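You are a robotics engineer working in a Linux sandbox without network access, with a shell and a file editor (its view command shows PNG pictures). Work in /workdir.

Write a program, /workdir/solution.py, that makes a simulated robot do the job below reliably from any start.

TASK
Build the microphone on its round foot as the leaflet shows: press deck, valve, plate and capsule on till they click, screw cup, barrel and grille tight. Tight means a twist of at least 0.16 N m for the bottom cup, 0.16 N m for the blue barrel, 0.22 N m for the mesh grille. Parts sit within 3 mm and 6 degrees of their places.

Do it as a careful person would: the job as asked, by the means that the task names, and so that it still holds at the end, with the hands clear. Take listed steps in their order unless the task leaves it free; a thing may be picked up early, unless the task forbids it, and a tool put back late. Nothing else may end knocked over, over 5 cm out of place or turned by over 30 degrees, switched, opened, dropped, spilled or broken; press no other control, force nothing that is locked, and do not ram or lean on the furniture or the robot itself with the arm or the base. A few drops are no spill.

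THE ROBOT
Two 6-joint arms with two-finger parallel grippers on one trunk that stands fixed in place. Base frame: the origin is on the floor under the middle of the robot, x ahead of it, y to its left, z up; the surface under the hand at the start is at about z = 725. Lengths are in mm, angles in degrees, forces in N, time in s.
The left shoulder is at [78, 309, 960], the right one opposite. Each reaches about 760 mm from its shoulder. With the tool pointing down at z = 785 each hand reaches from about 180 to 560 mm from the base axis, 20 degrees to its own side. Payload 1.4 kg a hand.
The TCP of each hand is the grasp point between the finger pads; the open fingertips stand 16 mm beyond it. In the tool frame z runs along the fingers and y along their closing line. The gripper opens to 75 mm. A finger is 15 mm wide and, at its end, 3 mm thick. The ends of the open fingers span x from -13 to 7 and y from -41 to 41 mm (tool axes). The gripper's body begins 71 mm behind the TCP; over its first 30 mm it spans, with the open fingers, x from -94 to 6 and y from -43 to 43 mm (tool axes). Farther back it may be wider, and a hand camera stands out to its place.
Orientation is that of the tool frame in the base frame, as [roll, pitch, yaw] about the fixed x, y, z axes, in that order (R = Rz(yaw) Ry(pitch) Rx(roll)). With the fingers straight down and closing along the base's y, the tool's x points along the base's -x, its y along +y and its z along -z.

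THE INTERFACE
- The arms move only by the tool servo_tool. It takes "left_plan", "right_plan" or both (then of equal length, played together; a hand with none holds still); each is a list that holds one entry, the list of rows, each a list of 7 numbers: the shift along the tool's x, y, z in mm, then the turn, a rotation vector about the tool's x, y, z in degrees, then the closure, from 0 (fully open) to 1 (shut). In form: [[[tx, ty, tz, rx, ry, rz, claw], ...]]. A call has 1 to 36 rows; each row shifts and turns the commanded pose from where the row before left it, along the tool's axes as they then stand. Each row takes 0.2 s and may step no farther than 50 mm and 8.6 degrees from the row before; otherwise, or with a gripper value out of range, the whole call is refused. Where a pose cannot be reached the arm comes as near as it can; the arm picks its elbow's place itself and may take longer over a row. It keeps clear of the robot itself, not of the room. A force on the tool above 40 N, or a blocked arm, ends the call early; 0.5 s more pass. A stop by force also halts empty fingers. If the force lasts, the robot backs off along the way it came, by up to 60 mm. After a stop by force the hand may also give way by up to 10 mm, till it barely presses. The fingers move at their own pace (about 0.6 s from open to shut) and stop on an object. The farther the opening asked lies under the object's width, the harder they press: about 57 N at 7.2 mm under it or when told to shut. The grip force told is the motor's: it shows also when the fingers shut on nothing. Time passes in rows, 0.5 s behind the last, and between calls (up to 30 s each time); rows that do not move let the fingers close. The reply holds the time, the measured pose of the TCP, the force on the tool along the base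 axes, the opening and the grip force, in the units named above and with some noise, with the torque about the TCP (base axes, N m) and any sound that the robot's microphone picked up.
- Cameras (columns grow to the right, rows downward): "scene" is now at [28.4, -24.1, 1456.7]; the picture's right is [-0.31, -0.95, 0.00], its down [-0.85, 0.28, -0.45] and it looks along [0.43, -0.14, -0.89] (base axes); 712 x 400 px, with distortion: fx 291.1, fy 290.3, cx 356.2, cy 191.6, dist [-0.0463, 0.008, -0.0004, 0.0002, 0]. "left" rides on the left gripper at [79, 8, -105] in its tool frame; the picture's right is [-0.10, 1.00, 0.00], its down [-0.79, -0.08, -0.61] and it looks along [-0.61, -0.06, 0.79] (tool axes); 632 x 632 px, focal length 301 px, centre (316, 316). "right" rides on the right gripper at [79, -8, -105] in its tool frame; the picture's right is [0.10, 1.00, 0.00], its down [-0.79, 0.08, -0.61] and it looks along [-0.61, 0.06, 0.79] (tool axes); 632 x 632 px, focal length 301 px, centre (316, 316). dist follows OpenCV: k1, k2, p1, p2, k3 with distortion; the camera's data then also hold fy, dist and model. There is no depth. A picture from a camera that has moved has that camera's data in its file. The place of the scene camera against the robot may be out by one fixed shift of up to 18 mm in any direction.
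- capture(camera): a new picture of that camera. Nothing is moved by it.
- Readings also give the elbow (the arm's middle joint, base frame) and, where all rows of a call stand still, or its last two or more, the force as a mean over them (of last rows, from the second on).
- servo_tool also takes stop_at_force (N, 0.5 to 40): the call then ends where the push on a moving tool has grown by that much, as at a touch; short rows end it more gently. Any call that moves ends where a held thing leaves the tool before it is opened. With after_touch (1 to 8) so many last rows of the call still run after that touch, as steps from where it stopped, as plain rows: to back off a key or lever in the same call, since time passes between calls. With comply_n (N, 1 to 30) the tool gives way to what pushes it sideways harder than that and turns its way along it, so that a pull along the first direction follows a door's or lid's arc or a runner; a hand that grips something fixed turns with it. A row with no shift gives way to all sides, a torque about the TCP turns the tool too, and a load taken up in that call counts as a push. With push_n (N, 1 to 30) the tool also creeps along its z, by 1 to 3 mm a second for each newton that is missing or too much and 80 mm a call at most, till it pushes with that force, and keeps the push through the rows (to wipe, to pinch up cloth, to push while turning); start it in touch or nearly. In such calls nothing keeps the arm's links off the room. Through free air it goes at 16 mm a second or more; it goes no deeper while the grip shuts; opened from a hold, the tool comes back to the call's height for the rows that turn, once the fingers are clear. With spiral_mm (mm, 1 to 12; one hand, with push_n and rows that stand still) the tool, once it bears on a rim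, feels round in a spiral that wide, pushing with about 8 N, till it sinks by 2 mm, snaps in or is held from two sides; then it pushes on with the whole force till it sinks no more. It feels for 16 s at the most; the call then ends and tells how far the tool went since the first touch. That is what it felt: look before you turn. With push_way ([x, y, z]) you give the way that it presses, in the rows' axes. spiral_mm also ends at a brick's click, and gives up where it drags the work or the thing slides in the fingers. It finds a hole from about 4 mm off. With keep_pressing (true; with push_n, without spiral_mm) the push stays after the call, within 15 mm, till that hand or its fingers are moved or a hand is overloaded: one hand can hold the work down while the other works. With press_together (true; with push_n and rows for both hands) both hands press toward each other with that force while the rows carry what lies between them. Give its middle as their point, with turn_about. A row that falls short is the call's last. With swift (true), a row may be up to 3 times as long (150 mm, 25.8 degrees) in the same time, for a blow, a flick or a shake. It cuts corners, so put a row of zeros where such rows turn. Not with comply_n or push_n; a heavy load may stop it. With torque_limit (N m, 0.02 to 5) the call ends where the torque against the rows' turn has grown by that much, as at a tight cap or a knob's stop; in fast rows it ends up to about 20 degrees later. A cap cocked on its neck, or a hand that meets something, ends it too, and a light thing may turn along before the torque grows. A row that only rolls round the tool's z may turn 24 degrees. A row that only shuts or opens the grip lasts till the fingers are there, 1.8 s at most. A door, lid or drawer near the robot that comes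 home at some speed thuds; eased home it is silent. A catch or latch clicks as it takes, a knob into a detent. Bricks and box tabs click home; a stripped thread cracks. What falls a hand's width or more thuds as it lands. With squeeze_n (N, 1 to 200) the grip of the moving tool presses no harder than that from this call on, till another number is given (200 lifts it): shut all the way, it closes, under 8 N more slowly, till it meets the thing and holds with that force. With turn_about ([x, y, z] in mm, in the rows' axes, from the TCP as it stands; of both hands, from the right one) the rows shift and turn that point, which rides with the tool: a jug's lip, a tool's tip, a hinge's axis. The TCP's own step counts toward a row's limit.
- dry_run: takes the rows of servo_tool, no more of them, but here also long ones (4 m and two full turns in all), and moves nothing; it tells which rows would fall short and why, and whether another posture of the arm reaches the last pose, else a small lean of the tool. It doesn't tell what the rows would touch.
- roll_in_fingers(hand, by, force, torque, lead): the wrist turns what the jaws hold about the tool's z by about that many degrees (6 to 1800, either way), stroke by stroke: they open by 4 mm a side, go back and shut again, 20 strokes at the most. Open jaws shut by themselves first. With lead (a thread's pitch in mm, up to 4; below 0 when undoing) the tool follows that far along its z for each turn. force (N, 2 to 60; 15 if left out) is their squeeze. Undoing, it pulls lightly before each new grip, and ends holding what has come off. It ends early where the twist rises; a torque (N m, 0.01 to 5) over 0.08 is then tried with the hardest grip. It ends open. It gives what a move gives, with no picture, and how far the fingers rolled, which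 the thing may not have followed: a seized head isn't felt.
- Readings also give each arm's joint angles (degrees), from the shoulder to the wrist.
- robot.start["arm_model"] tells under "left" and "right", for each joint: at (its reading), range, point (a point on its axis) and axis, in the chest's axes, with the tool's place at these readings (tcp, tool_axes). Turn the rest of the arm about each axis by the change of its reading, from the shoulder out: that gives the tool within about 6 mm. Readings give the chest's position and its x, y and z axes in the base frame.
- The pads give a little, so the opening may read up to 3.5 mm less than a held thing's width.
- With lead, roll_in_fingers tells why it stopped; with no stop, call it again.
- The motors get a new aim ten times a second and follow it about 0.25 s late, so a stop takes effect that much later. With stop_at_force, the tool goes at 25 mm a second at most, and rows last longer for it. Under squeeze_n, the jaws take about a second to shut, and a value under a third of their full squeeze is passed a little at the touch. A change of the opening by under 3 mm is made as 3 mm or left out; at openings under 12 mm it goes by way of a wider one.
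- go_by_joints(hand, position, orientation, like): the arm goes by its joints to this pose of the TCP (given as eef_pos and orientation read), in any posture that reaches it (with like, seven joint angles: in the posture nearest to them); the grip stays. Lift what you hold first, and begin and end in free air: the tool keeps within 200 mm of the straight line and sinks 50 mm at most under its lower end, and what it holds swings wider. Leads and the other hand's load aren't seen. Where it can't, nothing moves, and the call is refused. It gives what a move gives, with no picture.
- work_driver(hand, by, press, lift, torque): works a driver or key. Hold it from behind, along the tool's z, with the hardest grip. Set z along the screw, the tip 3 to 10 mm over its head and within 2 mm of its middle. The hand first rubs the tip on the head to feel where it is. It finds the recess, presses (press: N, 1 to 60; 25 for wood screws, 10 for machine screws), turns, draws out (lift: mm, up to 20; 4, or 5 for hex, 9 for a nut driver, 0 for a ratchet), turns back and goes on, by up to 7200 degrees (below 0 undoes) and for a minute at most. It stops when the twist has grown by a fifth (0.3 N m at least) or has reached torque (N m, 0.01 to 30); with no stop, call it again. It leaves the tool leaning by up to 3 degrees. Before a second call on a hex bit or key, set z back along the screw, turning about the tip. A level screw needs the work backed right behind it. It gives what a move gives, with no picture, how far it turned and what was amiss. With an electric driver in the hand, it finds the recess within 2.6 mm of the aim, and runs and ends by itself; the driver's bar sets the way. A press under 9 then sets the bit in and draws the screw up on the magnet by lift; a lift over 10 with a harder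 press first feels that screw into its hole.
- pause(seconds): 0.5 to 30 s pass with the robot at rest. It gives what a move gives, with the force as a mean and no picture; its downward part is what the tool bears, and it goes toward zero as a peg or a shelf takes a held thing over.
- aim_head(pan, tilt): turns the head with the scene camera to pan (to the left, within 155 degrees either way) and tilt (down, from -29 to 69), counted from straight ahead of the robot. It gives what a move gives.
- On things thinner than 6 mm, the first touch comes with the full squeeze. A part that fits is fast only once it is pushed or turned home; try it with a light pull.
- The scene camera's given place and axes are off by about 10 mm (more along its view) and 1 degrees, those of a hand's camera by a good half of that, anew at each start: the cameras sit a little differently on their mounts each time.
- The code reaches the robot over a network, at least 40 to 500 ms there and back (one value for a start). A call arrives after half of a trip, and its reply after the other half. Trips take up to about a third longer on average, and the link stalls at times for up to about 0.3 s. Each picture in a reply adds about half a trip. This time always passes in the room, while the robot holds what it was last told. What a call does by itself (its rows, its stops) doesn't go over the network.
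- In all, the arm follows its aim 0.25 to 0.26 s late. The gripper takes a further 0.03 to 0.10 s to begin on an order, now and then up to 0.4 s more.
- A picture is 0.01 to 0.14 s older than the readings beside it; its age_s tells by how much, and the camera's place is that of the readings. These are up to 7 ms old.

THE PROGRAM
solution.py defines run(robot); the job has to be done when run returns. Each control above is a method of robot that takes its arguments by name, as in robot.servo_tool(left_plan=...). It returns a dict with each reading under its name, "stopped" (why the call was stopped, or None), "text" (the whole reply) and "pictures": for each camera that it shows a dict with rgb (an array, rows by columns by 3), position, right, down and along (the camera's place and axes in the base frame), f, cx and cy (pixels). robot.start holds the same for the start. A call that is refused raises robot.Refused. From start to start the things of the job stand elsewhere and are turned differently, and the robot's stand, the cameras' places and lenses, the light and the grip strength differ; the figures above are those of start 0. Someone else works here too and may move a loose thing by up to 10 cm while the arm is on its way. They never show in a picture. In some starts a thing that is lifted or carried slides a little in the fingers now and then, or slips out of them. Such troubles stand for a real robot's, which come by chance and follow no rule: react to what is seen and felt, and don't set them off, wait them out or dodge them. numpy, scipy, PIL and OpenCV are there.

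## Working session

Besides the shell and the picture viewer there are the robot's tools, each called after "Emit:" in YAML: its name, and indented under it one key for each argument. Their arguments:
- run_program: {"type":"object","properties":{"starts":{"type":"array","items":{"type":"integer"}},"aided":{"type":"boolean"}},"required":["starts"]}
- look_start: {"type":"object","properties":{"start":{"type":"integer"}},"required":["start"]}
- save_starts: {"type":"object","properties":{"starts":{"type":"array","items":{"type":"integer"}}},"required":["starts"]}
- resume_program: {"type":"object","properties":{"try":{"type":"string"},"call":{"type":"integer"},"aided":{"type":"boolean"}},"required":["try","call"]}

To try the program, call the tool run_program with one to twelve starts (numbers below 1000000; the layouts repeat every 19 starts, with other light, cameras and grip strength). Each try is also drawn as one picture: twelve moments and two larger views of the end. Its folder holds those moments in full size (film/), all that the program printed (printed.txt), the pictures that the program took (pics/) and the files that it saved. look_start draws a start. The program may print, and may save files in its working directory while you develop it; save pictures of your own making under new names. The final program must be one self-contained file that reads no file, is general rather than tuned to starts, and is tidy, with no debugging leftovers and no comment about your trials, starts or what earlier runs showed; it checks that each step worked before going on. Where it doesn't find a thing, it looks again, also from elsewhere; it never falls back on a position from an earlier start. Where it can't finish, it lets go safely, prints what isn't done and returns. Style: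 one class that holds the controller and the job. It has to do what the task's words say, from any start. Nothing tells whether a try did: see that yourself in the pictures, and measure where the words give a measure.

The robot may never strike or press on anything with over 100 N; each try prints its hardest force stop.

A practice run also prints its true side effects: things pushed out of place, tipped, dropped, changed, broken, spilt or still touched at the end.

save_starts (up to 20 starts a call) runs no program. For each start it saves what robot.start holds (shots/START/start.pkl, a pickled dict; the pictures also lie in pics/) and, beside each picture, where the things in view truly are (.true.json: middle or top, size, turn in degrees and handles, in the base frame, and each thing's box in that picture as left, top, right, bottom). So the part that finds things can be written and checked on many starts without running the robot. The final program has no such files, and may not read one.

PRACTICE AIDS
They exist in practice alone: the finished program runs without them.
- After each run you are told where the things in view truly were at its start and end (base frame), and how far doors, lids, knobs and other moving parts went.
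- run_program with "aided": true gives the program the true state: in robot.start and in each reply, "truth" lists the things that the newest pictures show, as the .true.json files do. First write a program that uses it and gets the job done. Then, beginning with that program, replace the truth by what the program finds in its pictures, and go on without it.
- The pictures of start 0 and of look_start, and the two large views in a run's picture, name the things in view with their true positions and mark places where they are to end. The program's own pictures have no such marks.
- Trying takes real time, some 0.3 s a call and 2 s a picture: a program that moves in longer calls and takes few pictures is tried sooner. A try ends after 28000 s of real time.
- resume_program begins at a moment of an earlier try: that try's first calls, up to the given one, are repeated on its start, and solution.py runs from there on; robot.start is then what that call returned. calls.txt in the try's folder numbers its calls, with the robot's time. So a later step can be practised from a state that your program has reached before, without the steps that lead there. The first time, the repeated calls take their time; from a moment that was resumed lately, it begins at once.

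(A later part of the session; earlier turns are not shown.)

Emit:
run_program:
  starts: [0,5,8,6,11,14]
  aided: true

```text
start 0: the program ran to its end; ended at 422 s after 245 calls; force stops 0; side effects: none; picture: runs/015_start0/film.png
truly, at the start (base frame, mm): round microphone foot middle [587.0, 15.0, 761.0], turned 109.0 degrees; copper transformer middle [575.0, 206.0, 748.0], turned -156.0 degrees; green circuit card middle [411.0, 198.0, 767.0], turned -90.0 degrees; red trim ring middle [491.0, -331.0, 741.0], turned -9.0 degrees; yellow windscreen middle [317.0, -329.0, 752.0], turned 78.0 degrees; bottom cup middle [456.0, 195.0, 751.0], turned -91.0 degrees; valve deck middle [472.0, 75.0, 752.0], turned -8.0 degrees; slim glass valve middle [533.0, 149.0, 746.0], turned 127.0 degrees; blue barrel middle [306.0, 177.0, 748.0], turned 4.0 degrees; capsule plate middle [478.0, -167.0, 748.0], turned -105.0 degrees; gold capsule middle [323.0, -13.0, 733.0], turned 161.0 degrees; mesh grille middle [379.0, -227.0, 761.0], turned 10.0 degrees; teal t-shirt middle [503.0, 465.0, 760.0], its own corners (two of the hem, then the upper outer ends) [[423.0, 471.0, 727.0], [502.0, 491.0, 726.0], [521.0, 367.0, 726.0], [443.0, 538.0, 728.0]], the middle of its top edge [596.0, 413.0, 727.0], 18% lying open; microphone parts board middle [520.0, -30.0, 737.0], turned -90.0 degrees; red synth plug middle [400.0, -426.0, 744.0], turned 0.0 degrees; red synth plug middle [437.0, -426.0, 744.0], turned 0.0 degrees
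truly, at the end (base frame, mm): round microphone foot middle [288.0, -21.0, 749.0], turned -6.0 degrees; copper transformer middle [288.0, -20.0, 794.0], turned 65.0 degrees; green circuit card middle [411.0, 198.0, 767.0], turned -90.0 degrees; red trim ring middle [491.0, -331.0, 741.0], turned -9.0 degrees; yellow windscreen middle [317.0, -329.0, 752.0], turned 78.0 degrees; bottom cup middle [288.0, -21.0, 779.0], turned -156.0 degrees; valve deck middle [288.0, -21.0, 809.0], turned -37.0 degrees; slim glass valve middle [533.0, 149.0, 746.0], turned 127.0 degrees; blue barrel middle [306.0, 177.0, 748.0], turned 4.0 degrees; capsule plate middle [478.0, -167.0, 748.0], turned -105.0 degrees; gold capsule middle [249.0, -231.0, 733.0], turned 162.0 degrees; mesh grille middle [379.0, -227.0, 761.0], turned 10.0 degrees; microphone parts board middle [520.0, -30.0, 737.0], turned -90.0 degrees; microphone leaflet middle [798.0, 80.0, 858.0], turned -90.0 degrees; teal t-shirt middle [503.0, 465.0, 760.0], its own corners (two of the hem, then the upper outer ends) [[423.0, 471.0, 727.0], [502.0, 491.0, 726.0], [521.0, 367.0, 726.0], [443.0, 538.0, 728.0]], the middle of its top edge [596.0, 413.0, 727.0], 18% lying open; green synth plug middle [548.0, -426.0, 744.0], turned 0.0 degrees
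  0.34 -1.25] tilt [-0.33  0.5 ] t 396.2 F [-1.9  1.2  7.7] [-0.04, 0.07, -0.03] w 37.4
   rel lean 10 deck [ 0.82  0.2  -1.84] tilt [-0.23  0.48] t 397.1 F [-0.4 -0.2 10.6] [-0.01, 0.04, -0.03] w 37.4
   rel lean 13 deck [ 0.95  0.19 -2.74] tilt [-0.23  0.48] t 397.9 F [-0.5 -0.5 13.8] [-0.01, 0.09, 0.02] w 37.4
   rel lean 16 deck [ 0.69  0.11 -3.18] tilt [0.15 0.38] t 398.7 F [-2.   1.3 17.1] [-0.06, -0.01, 0.01] w 37.4
   rel lean 19 deck [ 0.58  0.06 -3.57] tilt [0.25 0.35] t 399.5 F [-0.3 -1.3 19.5] [0.0, -0.01, -0.01] w 37.4
   rel lean 22 deck [ 0.65  0.14 -4.46] tilt [0.25 0.36] t 400.4 F [-1.5 -1.7 24.1] [0.0, -0.05, 0.04] w 37.4
   rel lean 25 deck [-1.61  0.68 -5.66] tilt [0.63 0.26] t 401.2 F [ 0.1 -3.1 25.5] [0.07, 0.0, -0.03] w 37.4
   rel lean 28 deck [-1.56  0.62 -6.26] tilt [0.63 0.26] t 402.0 F [-1.  -2.2 27.7] [0.08, -0.12, 0.01] w 37.4
   ! 237 servo_tool 403.1 None {'heard': 'snap'}
   rel lean 31 deck [ -3.09   1.06 -10.24] tilt [ 1.02 -0.17] t 403.1 F [-0.9 -2.8 30.3] [0.11, -0.29, 0.01] w 37.4
   ! 239 servo_tool 405.9 None {'heard': 'pop'}
   grip l (50.8,) 50.3 0.0 t 405.9
   grip l (50.8,) 50.3 0.1 t 406.7
   look 242 l left 0.89/0/0.0 capsu 0.63/11/1.8 foot 0.85/17/1.3 cup 0.56/43/0.0! deck 0.50/16/1.6
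   look 243 r right 0.85/2/0.0 foot 0.65/1/0.1 cup 0.49/8/0.2 deck 0.59/9/0.4
   rel left deck [ 0.7  -1.36  1.96] tilt [-0.18  2.17] t 408.6
   truth deck [288.0, -21.0, 809.0] yaw -37.0 tilt 0 [794.0, 824.0] {} | est [287.31 -27.41 810.46] tilt 2.4
   truth foot [288.0, -21.0, 749.0] yaw -6.0 tilt 0 [725.0, 774.0] {} | est [286.98 -29.38 749.52] tilt 0.3
== deck_done call 243 t 408.6
   plan valve 8.4s left rank 1 slant 90 steep 1 open 40 cost 26 -> LIE 253,317
   look 245 l left 0.88/0/0.0 card 0.54/35/0.0! valve 0.47/29/0.0!
Traceback (most recent call last):
  File "solution.py", line 1518, in run
    job(b)
    ~~~^^^
  File "solution.py", line 1531, in job
    if b.things[name].holder not in HANDS: b.fetch(name); b.tr(name); b.mark(name + '_held')
                                           ~~~~~~~^^^^^^
  File "solution.py", line 1393, in fetch
    self.take(name, pick)
    ~~~~~~~~~^^^^^^^^^^^^
  File "solution.py", line 1145, in take
    self.pinch(name, pick)
    ~~~~~~~~~~^^^^^^^^^^^^
  File "solution.py", line 1128, in pinch
    self.sight(hand, name)
    ~~~~~~~~~~^^^^^^^^^^^^
  File "solution.py", line 1123, in sight
    raise RuntimeError(f"the {name} isn't where it was")
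RuntimeError: the valve isn't where it was

start 5: the program ran to its end; ended at 589 s after 312 calls; force stops 0; side effects: pb mic valve is still touched; picture: runs/015_start5/film.png
truly, at the start (base frame, mm): round microphone foot middle [587.0, -7.0, 761.0], turned 148.0 degrees; copper transformer middle [432.0, 69.0, 748.0], turned -39.0 degrees; green circuit card middle [411.0, 198.0, 767.0], turned -90.0 degrees; red trim ring middle [499.0, -311.0, 741.0], turned -17.0 degrees; yellow windscreen middle [318.0, -323.0, 752.0], turned 6.0 degrees; bottom cup middle [567.0, 126.0, 751.0], turned -97.0 degrees; valve deck middle [439.0, 134.0, 752.0], turned 175.0 degrees; slim glass valve middle [558.0, 193.0, 746.0], turned -155.0 degrees; blue barrel middle [315.0, 232.0, 748.0], turned -109.0 degrees; capsule plate middle [386.0, -44.0, 748.0], turned 174.0 degrees; gold capsule middle [345.0, -130.0, 733.0], turned 110.0 degrees; mesh grille middle [326.0, -210.0, 748.0], turned 159.0 degrees; teal t-shirt middle [503.0, 465.0, 760.0], its own corners (two of the hem, then the upper outer ends) [[423.0, 471.0, 727.0], [502.0, 491.0, 726.0], [521.0, 367.0, 726.0], [443.0, 538.0, 728.0]], the middle of its top edge [596.0, 413.0, 727.0], 18% lying open; microphone parts board middle [520.0, -30.0, 737.0], turned -90.0 degrees; red synth plug middle [400.0, -426.0, 744.0], turned 0.0 degrees; red synth plug middle [437.0, -426.0, 744.0], turned 0.0 degrees
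truly, at the end (base frame, mm): round microphone foot middle [260.0, -26.0, 749.0], turned -165.0 degrees; copper transformer middle [260.0, -27.0, 797.0], turned -67.0 degrees; green circuit card middle [411.0, 198.0, 767.0], turned -90.0 degrees; red trim ring middle [499.0, -311.0, 741.0], turned -17.0 degrees; yellow windscreen middle [318.0, -323.0, 752.0], turned 6.0 degrees; bottom cup middle [260.0, -26.0, 782.0], turned 159.0 degrees; valve deck middle [260.0, -26.0, 812.0], turned 123.0 degrees; slim glass valve middle [265.0, -21.0, 851.0], turned 35.0 degrees; blue barrel middle [315.0, 232.0, 748.0], turned -109.0 degrees; capsule plate middle [386.0, -44.0, 748.0], turned 174.0 degrees; gold capsule middle [345.0, -130.0, 733.0], turned 110.0 degrees; mesh grille middle [326.0, -210.0, 748.0], turned 159.0 degrees; microphone parts board middle [520.0, -30.0, 737.0], turned -90.0 degrees; red synth plug middle [400.0, -426.0, 744.0], turned 0.0 degrees; red synth plug middle [437.0, -426.0, 744.0], turned 0.0 degrees; blue synth plug middle [474.0, -426.0, 744.0], turned 0.0 degrees
 ] [0.03, -0.03, -0.03] w 16.6
   rel wiggled valve [ 1.63 -1.64  5.29] tilt [0.33 1.49] t 531.9 F [-2.8  1.1  4.5] [0.01, -0.01, 0.0] w 16.6
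   look 282 l left 0.72/8/0.0 capsu 0.62/2/0.4 foot 0.91/1/0.1 cup 0.63/2/0.1 deck 0.45/9/0.4 valve 0.44/1/0.0
   look 283 r right 0.77/0/0.0 grill 0.08/3/0.0! foot 0.70/1/0.0 cup 0.50/2/0.1 deck 0.66/9/0.1 valve 0.38/3/0.2
   look 285 l left 0.67/12/0.0 plate 0.81/4/0.3 capsu 0.67/3/0.3 foot 0.92/0/0.1 cup 0.58/1/0.0 deck 0.45/9/0.3 valve 0.44/2/0.0
   look 286 r right 0.73/0/0.0 grill 0.07/5/0.0! foot 0.69/0/0.0 cup 0.50/1/0.0 deck 0.68/7/0.1 valve 0.38/2/0.2
   settle l 8 calls miss 2.40 -> 1.78 [-0.05  0.94 -3.46] t 552.4
   rel dipped valve [-1.94  0.2   7.07] tilt [0.43 0.37] t 554.3 F [-3.7  1.   2.2] [0.0, 0.01, 0.02] w 16.6
   rel pre-wiggle valve [ 1.12 -1.21  5.67] tilt [0.01 1.38] t 556.9 F [-2.8  0.9  4. ] [0.0, -0.03, -0.03] w 16.6
   rel wiggled valve [ 3.45 -1.42  5.98] tilt [-0.14  1.7 ] t 561.4 F [-2.   0.9  3. ] [-0.04, -0.02, -0.03] w 16.6
   look 299 l left 0.72/9/0.0 capsu 0.61/4/0.7 foot 0.90/1/0.1 cup 0.64/0/0.0 deck 0.39/14/0.3 valve 0.41/2/0.0
   look 300 r right 0.75/0/0.0 grill 0.07/1/0.0! foot 0.70/0/0.0 cup 0.51/1/0.0 deck 0.63/10/0.1 valve 0.39/11/0.4
   look 302 l left 0.69/8/0.0 plate 0.71/5/0.4 capsu 0.65/2/0.2 foot 0.85/1/0.1 cup 0.56/1/0.0 deck 0.38/20/0.1 valve 0.43/2/0.0
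   look 303 r right 0.73/0/0.0 grill 0.06/1/0.0! foot 0.70/0/0.0 cup 0.51/1/0.0 deck 0.65/11/0.1 valve 0.38/5/0.2
   settle l 5 calls miss 2.51 -> 0.52 [-1.9   0.57 -4.13] t 577.3
   rel dipped valve [ 0.78 -1.2   7.15] tilt [0.28 0.58] t 579.2 F [-2.1  0.9  1.1] [0.08, -0.03, -0.04] w 16.6
   rel pre-wiggle valve [1.25 0.05 5.36] tilt [-0.23  1.19] t 581.8 F [-0.6 -0.1  3.7] [0.06, 0.03, -0.04] w 16.6
   rel wiggled valve [ 0.71 -0.35  5.49] tilt [-0.09  2.2 ] t 586.3 F [ 0.9 -0.6  3.4] [0.01, 0.04, -0.01] w 16.6
Traceback (most recent call last):
  File "solution.py", line 1518, in run
    job(b)
    ~~~^^^
  File "solution.py", line 1532, in job
    b.fit(name); b.fitted.append(name); b.mark(name + '_done')
    ~~~~~^^^^^^
  File "solution.py", line 1340, in fit
    self.enter(name)
    ~~~~~~~~~~^^^^^^
  File "solution.py", line 1489, in enter
    def enter(s, name): MicrophoneBuilder.enter(s, name); s.rel(name, 'entered')
                        ~~~~~~~~~~~~~~~~~~~~~~~^^^^^^^^^
  File "solution.py", line 1276, in enter
    raise RuntimeError(f"the {name} doesn't go in")
RuntimeError: the valve doesn't go in

start 8: the program ran to its end; ended at 602 s after 351 calls; force stops 0; side effects: pb mic valve is still touched; picture: runs/015_start8/film.png
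truly, at the start (base frame, mm): round microphone foot middle [490.0, -30.0, 761.0], turned -90.0 degrees; copper transformer middle [450.0, 208.0, 748.0], turned -91.0 degrees; green circuit card middle [411.0, 198.0, 767.0], turned -90.0 degrees; red trim ring middle [574.0, -226.0, 741.0], turned 166.0 degrees; yellow windscreen middle [325.0, -298.0, 752.0], turned 136.0 degrees; bottom cup middle [410.0, 125.0, 751.0], turned -90.0 degrees; valve deck middle [519.0, 144.0, 752.0], turned -35.0 degrees; slim glass valve middle [504.0, 95.0, 746.0], turned 92.0 degrees; blue barrel middle [385.0, 282.0, 760.0], turned -56.0 degrees; capsule plate middle [324.0, -81.0, 736.0], turned -124.0 degrees; gold capsule middle [473.0, -164.0, 745.0], turned -54.0 degrees; mesh grille middle [311.0, -202.0, 748.0], turned -141.0 degrees; microphone parts board middle [520.0, -30.0, 737.0], turned -90.0 degrees; red synth plug middle [400.0, -426.0, 744.0], turned 0.0 degrees; red synth plug middle [437.0, -426.0, 744.0], turned 0.0 degrees; blue synth plug middle [474.0, -426.0, 744.0], turned 0.0 degrees
truly, at the end (base frame, mm): round microphone foot middle [282.0, -32.0, 749.0], turned -61.0 degrees; green circuit card middle [409.0, 198.0, 767.0], turned -90.0 degrees; red trim ring middle [574.0, -226.0, 741.0], turned 166.0 degrees; yellow windscreen middle [325.0, -298.0, 752.0], turned 136.0 degrees; bottom cup middle [282.0, -32.0, 779.0], turned -73.0 degrees; valve deck middle [282.0, -32.0, 808.0], turned -17.0 degrees; slim glass valve middle [280.0, -40.0, 845.0], turned 66.0 degrees; blue barrel middle [385.0, 282.0, 760.0], turned -56.0 degrees; capsule plate middle [248.0, -257.0, 736.0], turned -100.0 degrees; gold capsule middle [473.0, -164.0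, 745.0], turned -54.0 degrees; mesh grille middle [311.0, -202.0, 748.0], turned -141.0 degrees; microphone parts board middle [520.0, -30.0, 737.0], turned -90.0 degrees; red synth plug middle [400.0, -426.0, 744.0], turned 0.0 degrees; red synth plug middle [437.0, -426.0, 744.0], turned 0.0 degrees; blue synth plug middle [474.0, -426.0, 744.0], turned 0.0 degrees; blue synth plug middle [511.0, -426.0, 744.0], turned 0.0 degrees
, 0.01, 0.04] w 16.8
   rel pre-wiggle valve [-0.8  -0.7   5.39] tilt [0.04 1.13] t 553.3 F [-0.2  4.4  7.6] [0.11, -0.01, 0.03] w 16.8
   rel wiggled valve [-0.79 -0.72  5.11] tilt [-0.02  1.73] t 557.6 F [-1.5  2.8  6.6] [0.11, 0.0, 0.04] w 16.8
   look 324 l left 0.80/6/0.0 grill 0.28/23/0.0! foot 0.73/9/1.1 cup 0.50/2/0.2 deck 0.43/2/0.1 valve 0.33/8/0.0
   look 325 r right 0.77/3/0.0 foot 0.68/0/0.1 cup 0.56/2/0.1 deck 0.52/4/0.0 valve 0.45/7/0.5
   look 327 l left 0.78/8/0.0 grill 0.22/22/0.0! foot 0.62/24/0.5 cup 0.49/19/0.3 deck 0.39/10/0.2 valve 0.33/7/0.0
   look 328 r right 0.77/1/0.0 foot 0.68/0/0.0 cup 0.56/2/0.1 deck 0.53/2/0.0 valve 0.48/4/0.1
   settle l 2 calls miss 2.19 -> 0.56 [-0.43  0.98 -3.11] t 566.7
   rel dipped valve [-0.81  1.31  5.55] tilt [ 0.08 -0.72] t 568.4 F [-3.   2.5  1.9] [0.02, 0.02, 0.02] w 16.8
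   rel pre-wiggle valve [-1.52  0.36  5.3 ] tilt [0.53 0.7 ] t 570.5 F [1.  6.  7.4] [0.14, 0.02, 0.08] w 16.8
   rel wiggled valve [-1.49  0.28  5.19] tilt [0.51 1.21] t 574.8 F [0.3 4.5 7.5] [0.13, 0.01, 0.02] w 16.8
   look 335 l left 0.78/5/0.0 grill 0.28/26/0.0! foot 0.72/5/0.7 cup 0.48/2/0.2 deck 0.44/4/0.1 valve 0.32/9/0.0
   look 336 r right 0.76/1/0.0 foot 0.68/1/0.1 cup 0.55/3/0.1 deck 0.52/2/0.0 valve 0.41/2/0.1
   look 338 l left 0.83/5/0.0 grill 0.27/24/0.0! foot 0.61/47/0.0! cup 0.45/39/0.0! deck 0.43/24/0.5 valve 0.40/3/0.0
   look 339 r right 0.77/1/0.0 foot 0.68/0/0.0 cup 0.55/2/0.1 deck 0.52/3/0.0 valve 0.45/20/0.4
   settle l 8 calls miss 6.64 -> 1.45 [-3.31  2.41 -8.98] t 591.5
   rel dipped valve [ 0.8  -1.43  7.08] tilt [0.12 0.67] t 593.2 F [-1.8  1.   2.3] [-0.01, 0.01, 0.01] w 16.8
   rel pre-wiggle valve [-0.31 -3.27  6.35] tilt [-0.37  1.29] t 595.5 F [-1.   4.8  7.9] [0.12, 0.03, 0.0] w 16.8
   rel wiggled valve [-0.39 -3.34  6.49] tilt [-0.74  1.53] t 599.8 F [-0.2  2.7  6.1] [0.1, 0.08, 0.03] w 16.8
Traceback (most recent call last):
  File "solution.py", line 1518, in run
    job(b)
    ~~~^^^
  File "solution.py", line 1532, in job
    b.fit(name); b.fitted.append(name); b.mark(name + '_done')
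    ~~~~~^^^^^^
  File "solution.py", line 1340, in fit
    self.enter(name)
    ~~~~~~~~~~^^^^^^
  File "solution.py", line 1489, in enter
    def enter(s, name): MicrophoneBuilder.enter(s, name); s.rel(name, 'entered')
                        ~~~~~~~~~~~~~~~~~~~~~~~^^^^^^^^^
  File "solution.py", line 1276, in enter
    raise RuntimeError(f"the {name} doesn't go in")
RuntimeError: the valve doesn't go in

start 6: the program ran to its end; ended at 149 s after 83 calls; force stops 0; side effects: none; picture: runs/015_start6/film.png
truly, at the start (base frame, mm): round microphone foot middle [635.0, 31.0, 761.0], turned 162.0 degrees; copper transformer middle [624.0, 197.0, 748.0], turned -38.0 degrees; green circuit card middle [461.0, 248.0, 767.0], turned -90.0 degrees; red trim ring middle [575.0, -234.0, 741.0], turned 82.0 degrees; yellow windscreen middle [367.0, -281.0, 752.0], turned -137.0 degrees; bottom cup middle [529.0, 157.0, 751.0], turned 90.0 degrees; valve deck middle [539.0, 244.0, 752.0], turned -49.0 degrees; slim glass valve middle [484.0, 131.0, 746.0], turned 28.0 degrees; blue barrel middle [361.0, 313.0, 748.0], turned -78.0 degrees; capsule plate middle [409.0, 8.0, 743.0], turned 164.0 degrees; gold capsule middle [490.0, -123.0, 745.0], turned -127.0 degrees; mesh grille middle [452.0, -240.0, 761.0], turned -23.0 degrees; microphone parts board middle [570.0, 20.0, 737.0], turned -90.0 degrees; red synth plug middle [450.0, -376.0, 744.0], turned 0.0 degrees; red synth plug middle [487.0, -376.0, 744.0], turned 0.0 degrees; blue synth plug middle [524.0, -376.0, 744.0], turned 0.0 degrees
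truly, at the end (base frame, mm): round microphone foot middle [282.0, -23.0, 749.0], turned 121.0 degrees; copper transformer middle [624.0, 197.0, 748.0], turned -38.0 degrees; green circuit card middle [460.0, 248.0, 767.0], turned -90.0 degrees; red trim ring middle [575.0, -234.0, 741.0], turned 82.0 degrees; yellow windscreen middle [367.0, -281.0, 752.0], turned -137.0 degrees; bottom cup middle [282.0, -23.0, 783.0], turned -1.0 degrees; valve deck middle [539.0, 244.0, 752.0], turned -49.0 degrees; slim glass valve middle [484.0, 131.0, 746.0], turned 28.0 degrees; blue barrel middle [361.0, 313.0, 748.0], turned -78.0 degrees; capsule plate middle [409.0, 8.0, 743.0], turned 164.0 degrees; gold capsule middle [490.0, -123.0, 745.0], turned -127.0 degrees; mesh grille middle [452.0, -240.0, 761.0], turned -23.0 degrees; microphone parts board middle [570.0, 20.0, 737.0], turned -90.0 degrees; red synth plug middle [450.0, -376.0, 744.0], turned 0.0 degrees; microphone leaflet middle [846.0, 16.0, 858.0], turned -89.0 degrees; blue synth plug middle [561.0, -376.0, 744.0], turned 0.0 degrees
/0.6
   settle l 6 calls miss 3.60 -> 0.34 [ 0.14  0.27 -0.72] t 114.8
   rel dipped cup [1.6  0.87 6.28] tilt [-0.57 -0.47] t 116.6 F [0.7 0.6 0.6] [0.02, 0.0, -0.03] w 46.3
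   rel entered cup [0.19 0.47 4.22] tilt [-0.16 -0.16] t 118.8 F [ 2.2 -1.7  6.5] [0.25, 0.1, -0.05] w 46.3
   rel pre-wiggle cup [0.64 0.39 3.74] tilt [-0.23 -0.1 ] t 121.7 F [ 0.5 -0.1  8.2] [0.22, 0.1, -0.03] w 46.3
   rel wiggled cup [0.73 0.62 3.96] tilt [-0.3  -0.17] t 126.0 F [ 2.5 -1.2  9.1] [0.2, 0.12, -0.06] w 46.3
   ! 71 servo_tool 133.2 None {'left hand out of reach, approached as far as the arm can': "row 21 (row 21: the arm would meet the robot's body; short by 1.0 mm and 7.0 degrees)"}
   rel stroke 143 cup [-0.83  0.26  4.09] tilt [0.41 0.51] t 133.2 F [ 3.5 -5.1  2.9] [0.26, 0.22, 0.03] w 46.1
   truth cup [282.0, -23.0, 783.0] yaw -1.0 tilt 0 [769.0, 797.0] {} | est [279.12 -30.03 783.5 ] tilt 0.6
   truth foot [282.0, -23.0, 749.0] yaw 121.0 tilt 0 [725.0, 774.0] {} | est [279.94 -30.51 749.51] tilt 0.2
   grip l (59,) 59.0 0.1 t 135.9
   grip l (59,) 59.0 0.1 t 136.9
   look 77 l left 0.78/2/0.0 foot 0.82/8/1.7 cup 0.66/0/0.6
   look 78 r right 0.83/0/0.0 winds 0.62/2/0.3 grill 0.48/27/0.0! foot 0.65/3/0.2 cup 0.54/4/0.9
   rel left cup [0.05 0.1  4.29] tilt [-0.13  0.12] t 138.8
   truth cup [282.0, -23.0, 783.0] yaw -1.0 tilt 0 [769.0, 797.0] {} | est [279.81 -30.18 783.71] tilt 0.4
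   truth foot [282.0, -23.0, 749.0] yaw 121.0 tilt 0 [725.0, 774.0] {} | est [279.91 -30.35 749.52] tilt 0.2
== cup_done call 78 t 138.8
   plan transformer 0.8s left rank 1 slant -15 steep 15 open 50 cost 42 fit
   look 81 l left 0.89/2/0.0 deck 0.55/39/0.0! card 0.62/34/0.0! trans 0.74/24/4.2
   look 83 l left 0.81/2/0.0 deck 0.50/38/0.0! card 0.60/37/0.0! trans 0.61/37/0.0!
Traceback (most recent call last):
  File "solution.py", line 1518, in run
    job(b)
    ~~~^^^
  File "solution.py", line 1531, in job
    if b.things[name].holder not in HANDS: b.fetch(name); b.tr(name); b.mark(name + '_held')
                                           ~~~~~~~^^^^^^
  File "solution.py", line 1393, in fetch
    self.take(name, pick)
    ~~~~~~~~~^^^^^^^^^^^^
  File "solution.py", line 1145, in take
    self.pinch(name, pick)
    ~~~~~~~~~~^^^^^^^^^^^^
  File "solution.py", line 1130, in pinch
    self.sight(hand, name)
    ~~~~~~~~~~^^^^^^^^^^^^
  File "solution.py", line 1123, in sight
    raise RuntimeError(f"the {name} isn't where it was")
RuntimeError: the transformer isn't where it was

start 11: the program ran to its end; ended at 349 s after 197 calls; force stops 0; side effects: pb mic deck is still touched; picture: runs/015_start11/film.png
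truly, at the start (base frame, mm): round microphone foot middle [569.0, -86.0, 761.0], turned -152.0 degrees; copper transformer middle [585.0, 151.0, 748.0], turned 75.0 degrees; green circuit card middle [411.0, 198.0, 767.0], turned -90.0 degrees; red trim ring middle [558.0, -270.0, 741.0], turned -152.0 degrees; yellow windscreen middle [312.0, -353.0, 752.0], turned -81.0 degrees; bottom cup middle [410.0, 125.0, 751.0], turned -90.0 degrees; valve deck middle [478.0, 170.0, 752.0], turned -25.0 degrees; slim glass valve middle [465.0, 82.0, 746.0], turned -155.0 degrees; blue barrel middle [341.0, 323.0, 748.0], turned 126.0 degrees; capsule plate middle [379.0, -138.0, 748.0], turned -63.0 degrees; gold capsule middle [320.0, -17.0, 733.0], turned 11.0 degrees; mesh grille middle [314.0, -226.0, 748.0], turned 152.0 degrees; red synth plug middle [400.0, -426.0, 744.0], turned 0.0 degrees; red synth plug middle [437.0, -426.0, 744.0], turned 0.0 degrees; teal t-shirt middle [503.0, 465.0, 760.0], its own corners (two of the hem, then the upper outer ends) [[423.0, 471.0, 727.0], [502.0, 491.0, 726.0], [521.0, 367.0, 726.0], [443.0, 538.0, 728.0]], the middle of its top edge [596.0, 413.0, 727.0], 18% lying open; blue synth plug middle [474.0, -426.0, 744.0], turned 0.0 degrees
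truly, at the end (base frame, mm): round microphone foot middle [283.0, -25.0, 749.0], turned -120.0 degrees; copper transformer middle [283.0, -25.0, 794.0], turned 37.0 degrees; green circuit card middle [409.0, 198.0, 767.0], turned -90.0 degrees; red trim ring middle [558.0, -270.0, 741.0], turned -152.0 degrees; yellow windscreen middle [312.0, -353.0, 752.0], turned -81.0 degrees; bottom cup middle [283.0, -25.0, 779.0], turned -67.0 degrees; valve deck middle [281.0, -27.0, 839.0], turned -65.0 degrees; slim glass valve middle [465.0, 82.0, 746.0], turned -155.0 degrees; capsule plate middle [379.0, -138.0, 748.0], turned -63.0 degrees; gold capsule middle [249.0, 225.0, 733.0], turned 11.0 degrees; mesh grille middle [314.0, -226.0, 748.0], turned 152.0 degrees; microphone parts board middle [520.0, -30.0, 737.0], turned -90.0 degrees; green synth plug middle [548.0, -426.0, 744.0], turned 0.0 degrees; green synth plug middle [585.0, -426.0, 744.0], turned 0.0 degrees
[ 0.08 -0.12] t 313.7 F [1.6 1.1 5. ] [0.03, 0.02, -0.01] w 26.6
   rel wiggled transformer [-0.92  0.63  0.1 ] tilt [-0.12 -0.11] t 317.9 F [-0.2  1.   6.3] [-0.05, 0.04, -0.02] w 26.6
   grip l (39.8,) 39.5 0.0 t 319.9
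   grip l (39.8,) 39.5 0.1 t 320.8
   look 180 l left 0.78/3/0.0 foot 0.75/7/0.7 cup 0.62/6/0.4 trans 0.75/4/1.9
   look 181 r right 0.85/2/0.0 plate 0.68/0/0.1 foot 0.69/2/0.1 cup 0.50/2/0.2 trans 0.70/1/0.3
   rel left transformer [-0.31 -0.28 -0.29] tilt [-0.3  0. ] t 322.6
   truth transformer [283.0, -25.0, 794.0] yaw 37.0 tilt 0 [783.0, 805.0] {} | est [281.89 -34.   794.57] tilt 0.9
   truth foot [283.0, -25.0, 749.0] yaw -120.0 tilt 0 [725.0, 774.0] {} | est [282.46 -33.72 749.5 ] tilt 0.2
== transformer_done call 181 t 322.6
   plan deck 1.4s left rank 0 slant 0 steep 2 open 61 cost 21 fit
   look 183 l left 0.92/1/0.0 card 0.20/18/0.0! valve 0.47/14/1.7 deck 0.48/12/2.4
   look 185 l left 0.92/1/0.0 card 0.20/25/0.0! valve 0.52/9/0.9 deck 0.46/4/0.4
   settle l 0 calls miss 1.92 -> 1.92 [ 1.87  0.05 -0.62] t 332.6
   settle l 6 calls miss 2.59 -> 1.79 [ 1.1  -0.5  -1.88] t 341.8
   grip l (0, 200) 37.2 55.6 t 343.3
   look 196 l left 0.84/8/0.0 card 0.28/25/0.0! valve 0.51/17/1.4 deck 0.46/14/0.8
   truth deck [480.0, 176.0, 804.0] yaw -22.0 tilt 2 [789.0, 820.0] {} | est [481.5  170.63 806.88] tilt 3.0
== deck_held call 196 t 345.3
Traceback (most recent call last):
  File "solution.py", line 1518, in run
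    job(b)
    ~~~^^^
  File "solution.py", line 1532, in job
    b.fit(name); b.fitted.append(name); b.mark(name + '_done')
    ~~~~~^^^^^^
  File "solution.py", line 1338, in fit
    stroke = self.bring(name)
  File "solution.py", line 1252, in bring
    self.watch(OTHER[hand], apply(seat, UP * part.entry), work)
    ~~~~~~~~~~^^^^^^^^^^^^^^^^^^^^^^^^^^^^^^^^^^^^^^^^^^^^^^^^^
  File "solution.py", line 1505, in watch
    t = time.process_time(); r = MicrophoneBuilder.watch(s, hand, target, *a, **k); ray = target - apply(s.tool(hand), MOUNTS[hand][:3, 3])
                                 ~~~~~~~~~~~~~~~~~~~~~~~^^^^^^^^^^^^^^^^^^^^^^^^^^
  File "solution.py", line 1214, in watch
    return k == 0 or self.travel(hand, q[k], 75)
                     ~~~~~~~~~~~^^^^^^^^^^^^^^^^
  File "solution.py", line 918, in travel
    path = self.route(hand, goal, max(arm.width, opening or 0))
  File "solution.py", line 853, in route
    raise RuntimeError(f"the {hand} hand finds no clear way")
RuntimeError: the right hand finds no clear way

start 14: the program ran to its end; ended at 44 s after 21 calls; force stops 0; side effects: none; picture: runs/015_start14/film.png
truly, at the start (base frame, mm): round microphone foot middle [526.0, -74.0, 761.0], turned 18.0 degrees; copper transformer middle [581.0, 185.0, 748.0], turned 120.0 degrees; green circuit card middle [411.0, 198.0, 767.0], turned -90.0 degrees; red trim ring middle [520.0, -276.0, 741.0], turned -51.0 degrees; yellow windscreen middle [333.0, -204.0, 752.0], turned 27.0 degrees; bottom cup middle [453.0, 201.0, 751.0], turned 6.0 degrees; valve deck middle [470.0, 115.0, 752.0], turned -7.0 degrees; slim glass valve middle [540.0, 78.0, 746.0], turned 52.0 degrees; blue barrel middle [306.0, 180.0, 748.0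], turned 123.0 degrees; capsule plate middle [342.0, -81.0, 736.0], turned 166.0 degrees; gold capsule middle [397.0, -13.0, 745.0], turned -176.0 degrees; mesh grille middle [332.0, -340.0, 748.0], turned -27.0 degrees; teal t-shirt middle [503.0, 465.0, 760.0], its own corners (two of the hem, then the upper outer ends) [[423.0, 471.0, 727.0], [502.0, 491.0, 726.0], [521.0, 367.0, 726.0], [443.0, 538.0, 728.0]], the middle of its top edge [596.0, 413.0, 727.0], 18% lying open; red synth plug middle [400.0, -426.0, 744.0], turned 0.0 degrees; red synth plug middle [437.0, -426.0, 744.0], turned 0.0 degrees; microphone parts board middle [520.0, -30.0, 737.0], turned -90.0 degrees
truly, at the end (base frame, mm): round microphone foot middle [526.0, -74.0, 761.0], turned 18.0 degrees; copper transformer middle [581.0, 185.0, 748.0], turned 120.0 degrees; green circuit card middle [411.0, 198.0, 767.0], turned -90.0 degrees; red trim ring middle [520.0, -276.0, 741.0], turned -51.0 degrees; yellow windscreen middle [333.0, -204.0, 752.0], turned 27.0 degrees; bottom cup middle [453.0, 201.0, 751.0], turned 6.0 degrees; valve deck middle [470.0, 115.0, 752.0], turned -7.0 degrees; slim glass valve middle [540.0, 78.0, 746.0], turned 52.0 degrees; blue barrel middle [306.0, 180.0, 748.0], turned 123.0 degrees; capsule plate middle [308.0, -39.0, 736.0], turned 167.0 degrees; gold capsule middle [397.0, -13.0, 745.0], turned -176.0 degrees; mesh grille middle [332.0, -340.0, 748.0], turned -27.0 degrees; microphone parts board middle [520.0, -30.0, 737.0], turned -90.0 degrees; teal t-shirt middle [503.0, 465.0, 760.0], its own corners (two of the hem, then the upper outer ends) [[423.0, 471.0, 727.0], [502.0, 491.0, 726.0], [521.0, 367.0, 726.0], [443.0, 538.0, 728.0]],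 the middle of its top edge [596.0, 413.0, 727.0], 18% lying open
board [ 2.05 -9.47  0.  ]
== surveyed call 19 t 29.6
   plan plate 4.9s right rank 0 slant 0 steep 1 open 61 cost 15 -> up 250,-280
   look 21 r right 0.88/0/0.0 winds 0.62/26/0.0! capsu 0.70/27/0.0! plate 0.15/7/0.0!
Traceback (most recent call last):
  File "solution.py", line 1518, in run
    job(b)
    ~~~^^^
  File "solution.py", line 1527, in job
    for n in b.choose_site(): b.move_aside(n); b.tr(n)
                              ~~~~~~~~~~~~^^^
  File "solution.py", line 1401, in move_aside
    self.take(name, pick)
    ~~~~~~~~~^^^^^^^^^^^^
  File "solution.py", line 1145, in take
    self.pinch(name, pick)
    ~~~~~~~~~~^^^^^^^^^^^^
  File "solution.py", line 1128, in pinch
    self.sight(hand, name)
    ~~~~~~~~~~^^^^^^^^^^^^
  File "solution.py", line 1123, in sight
    raise RuntimeError(f"the {name} isn't where it was")
RuntimeError: the plate isn't where it was
```

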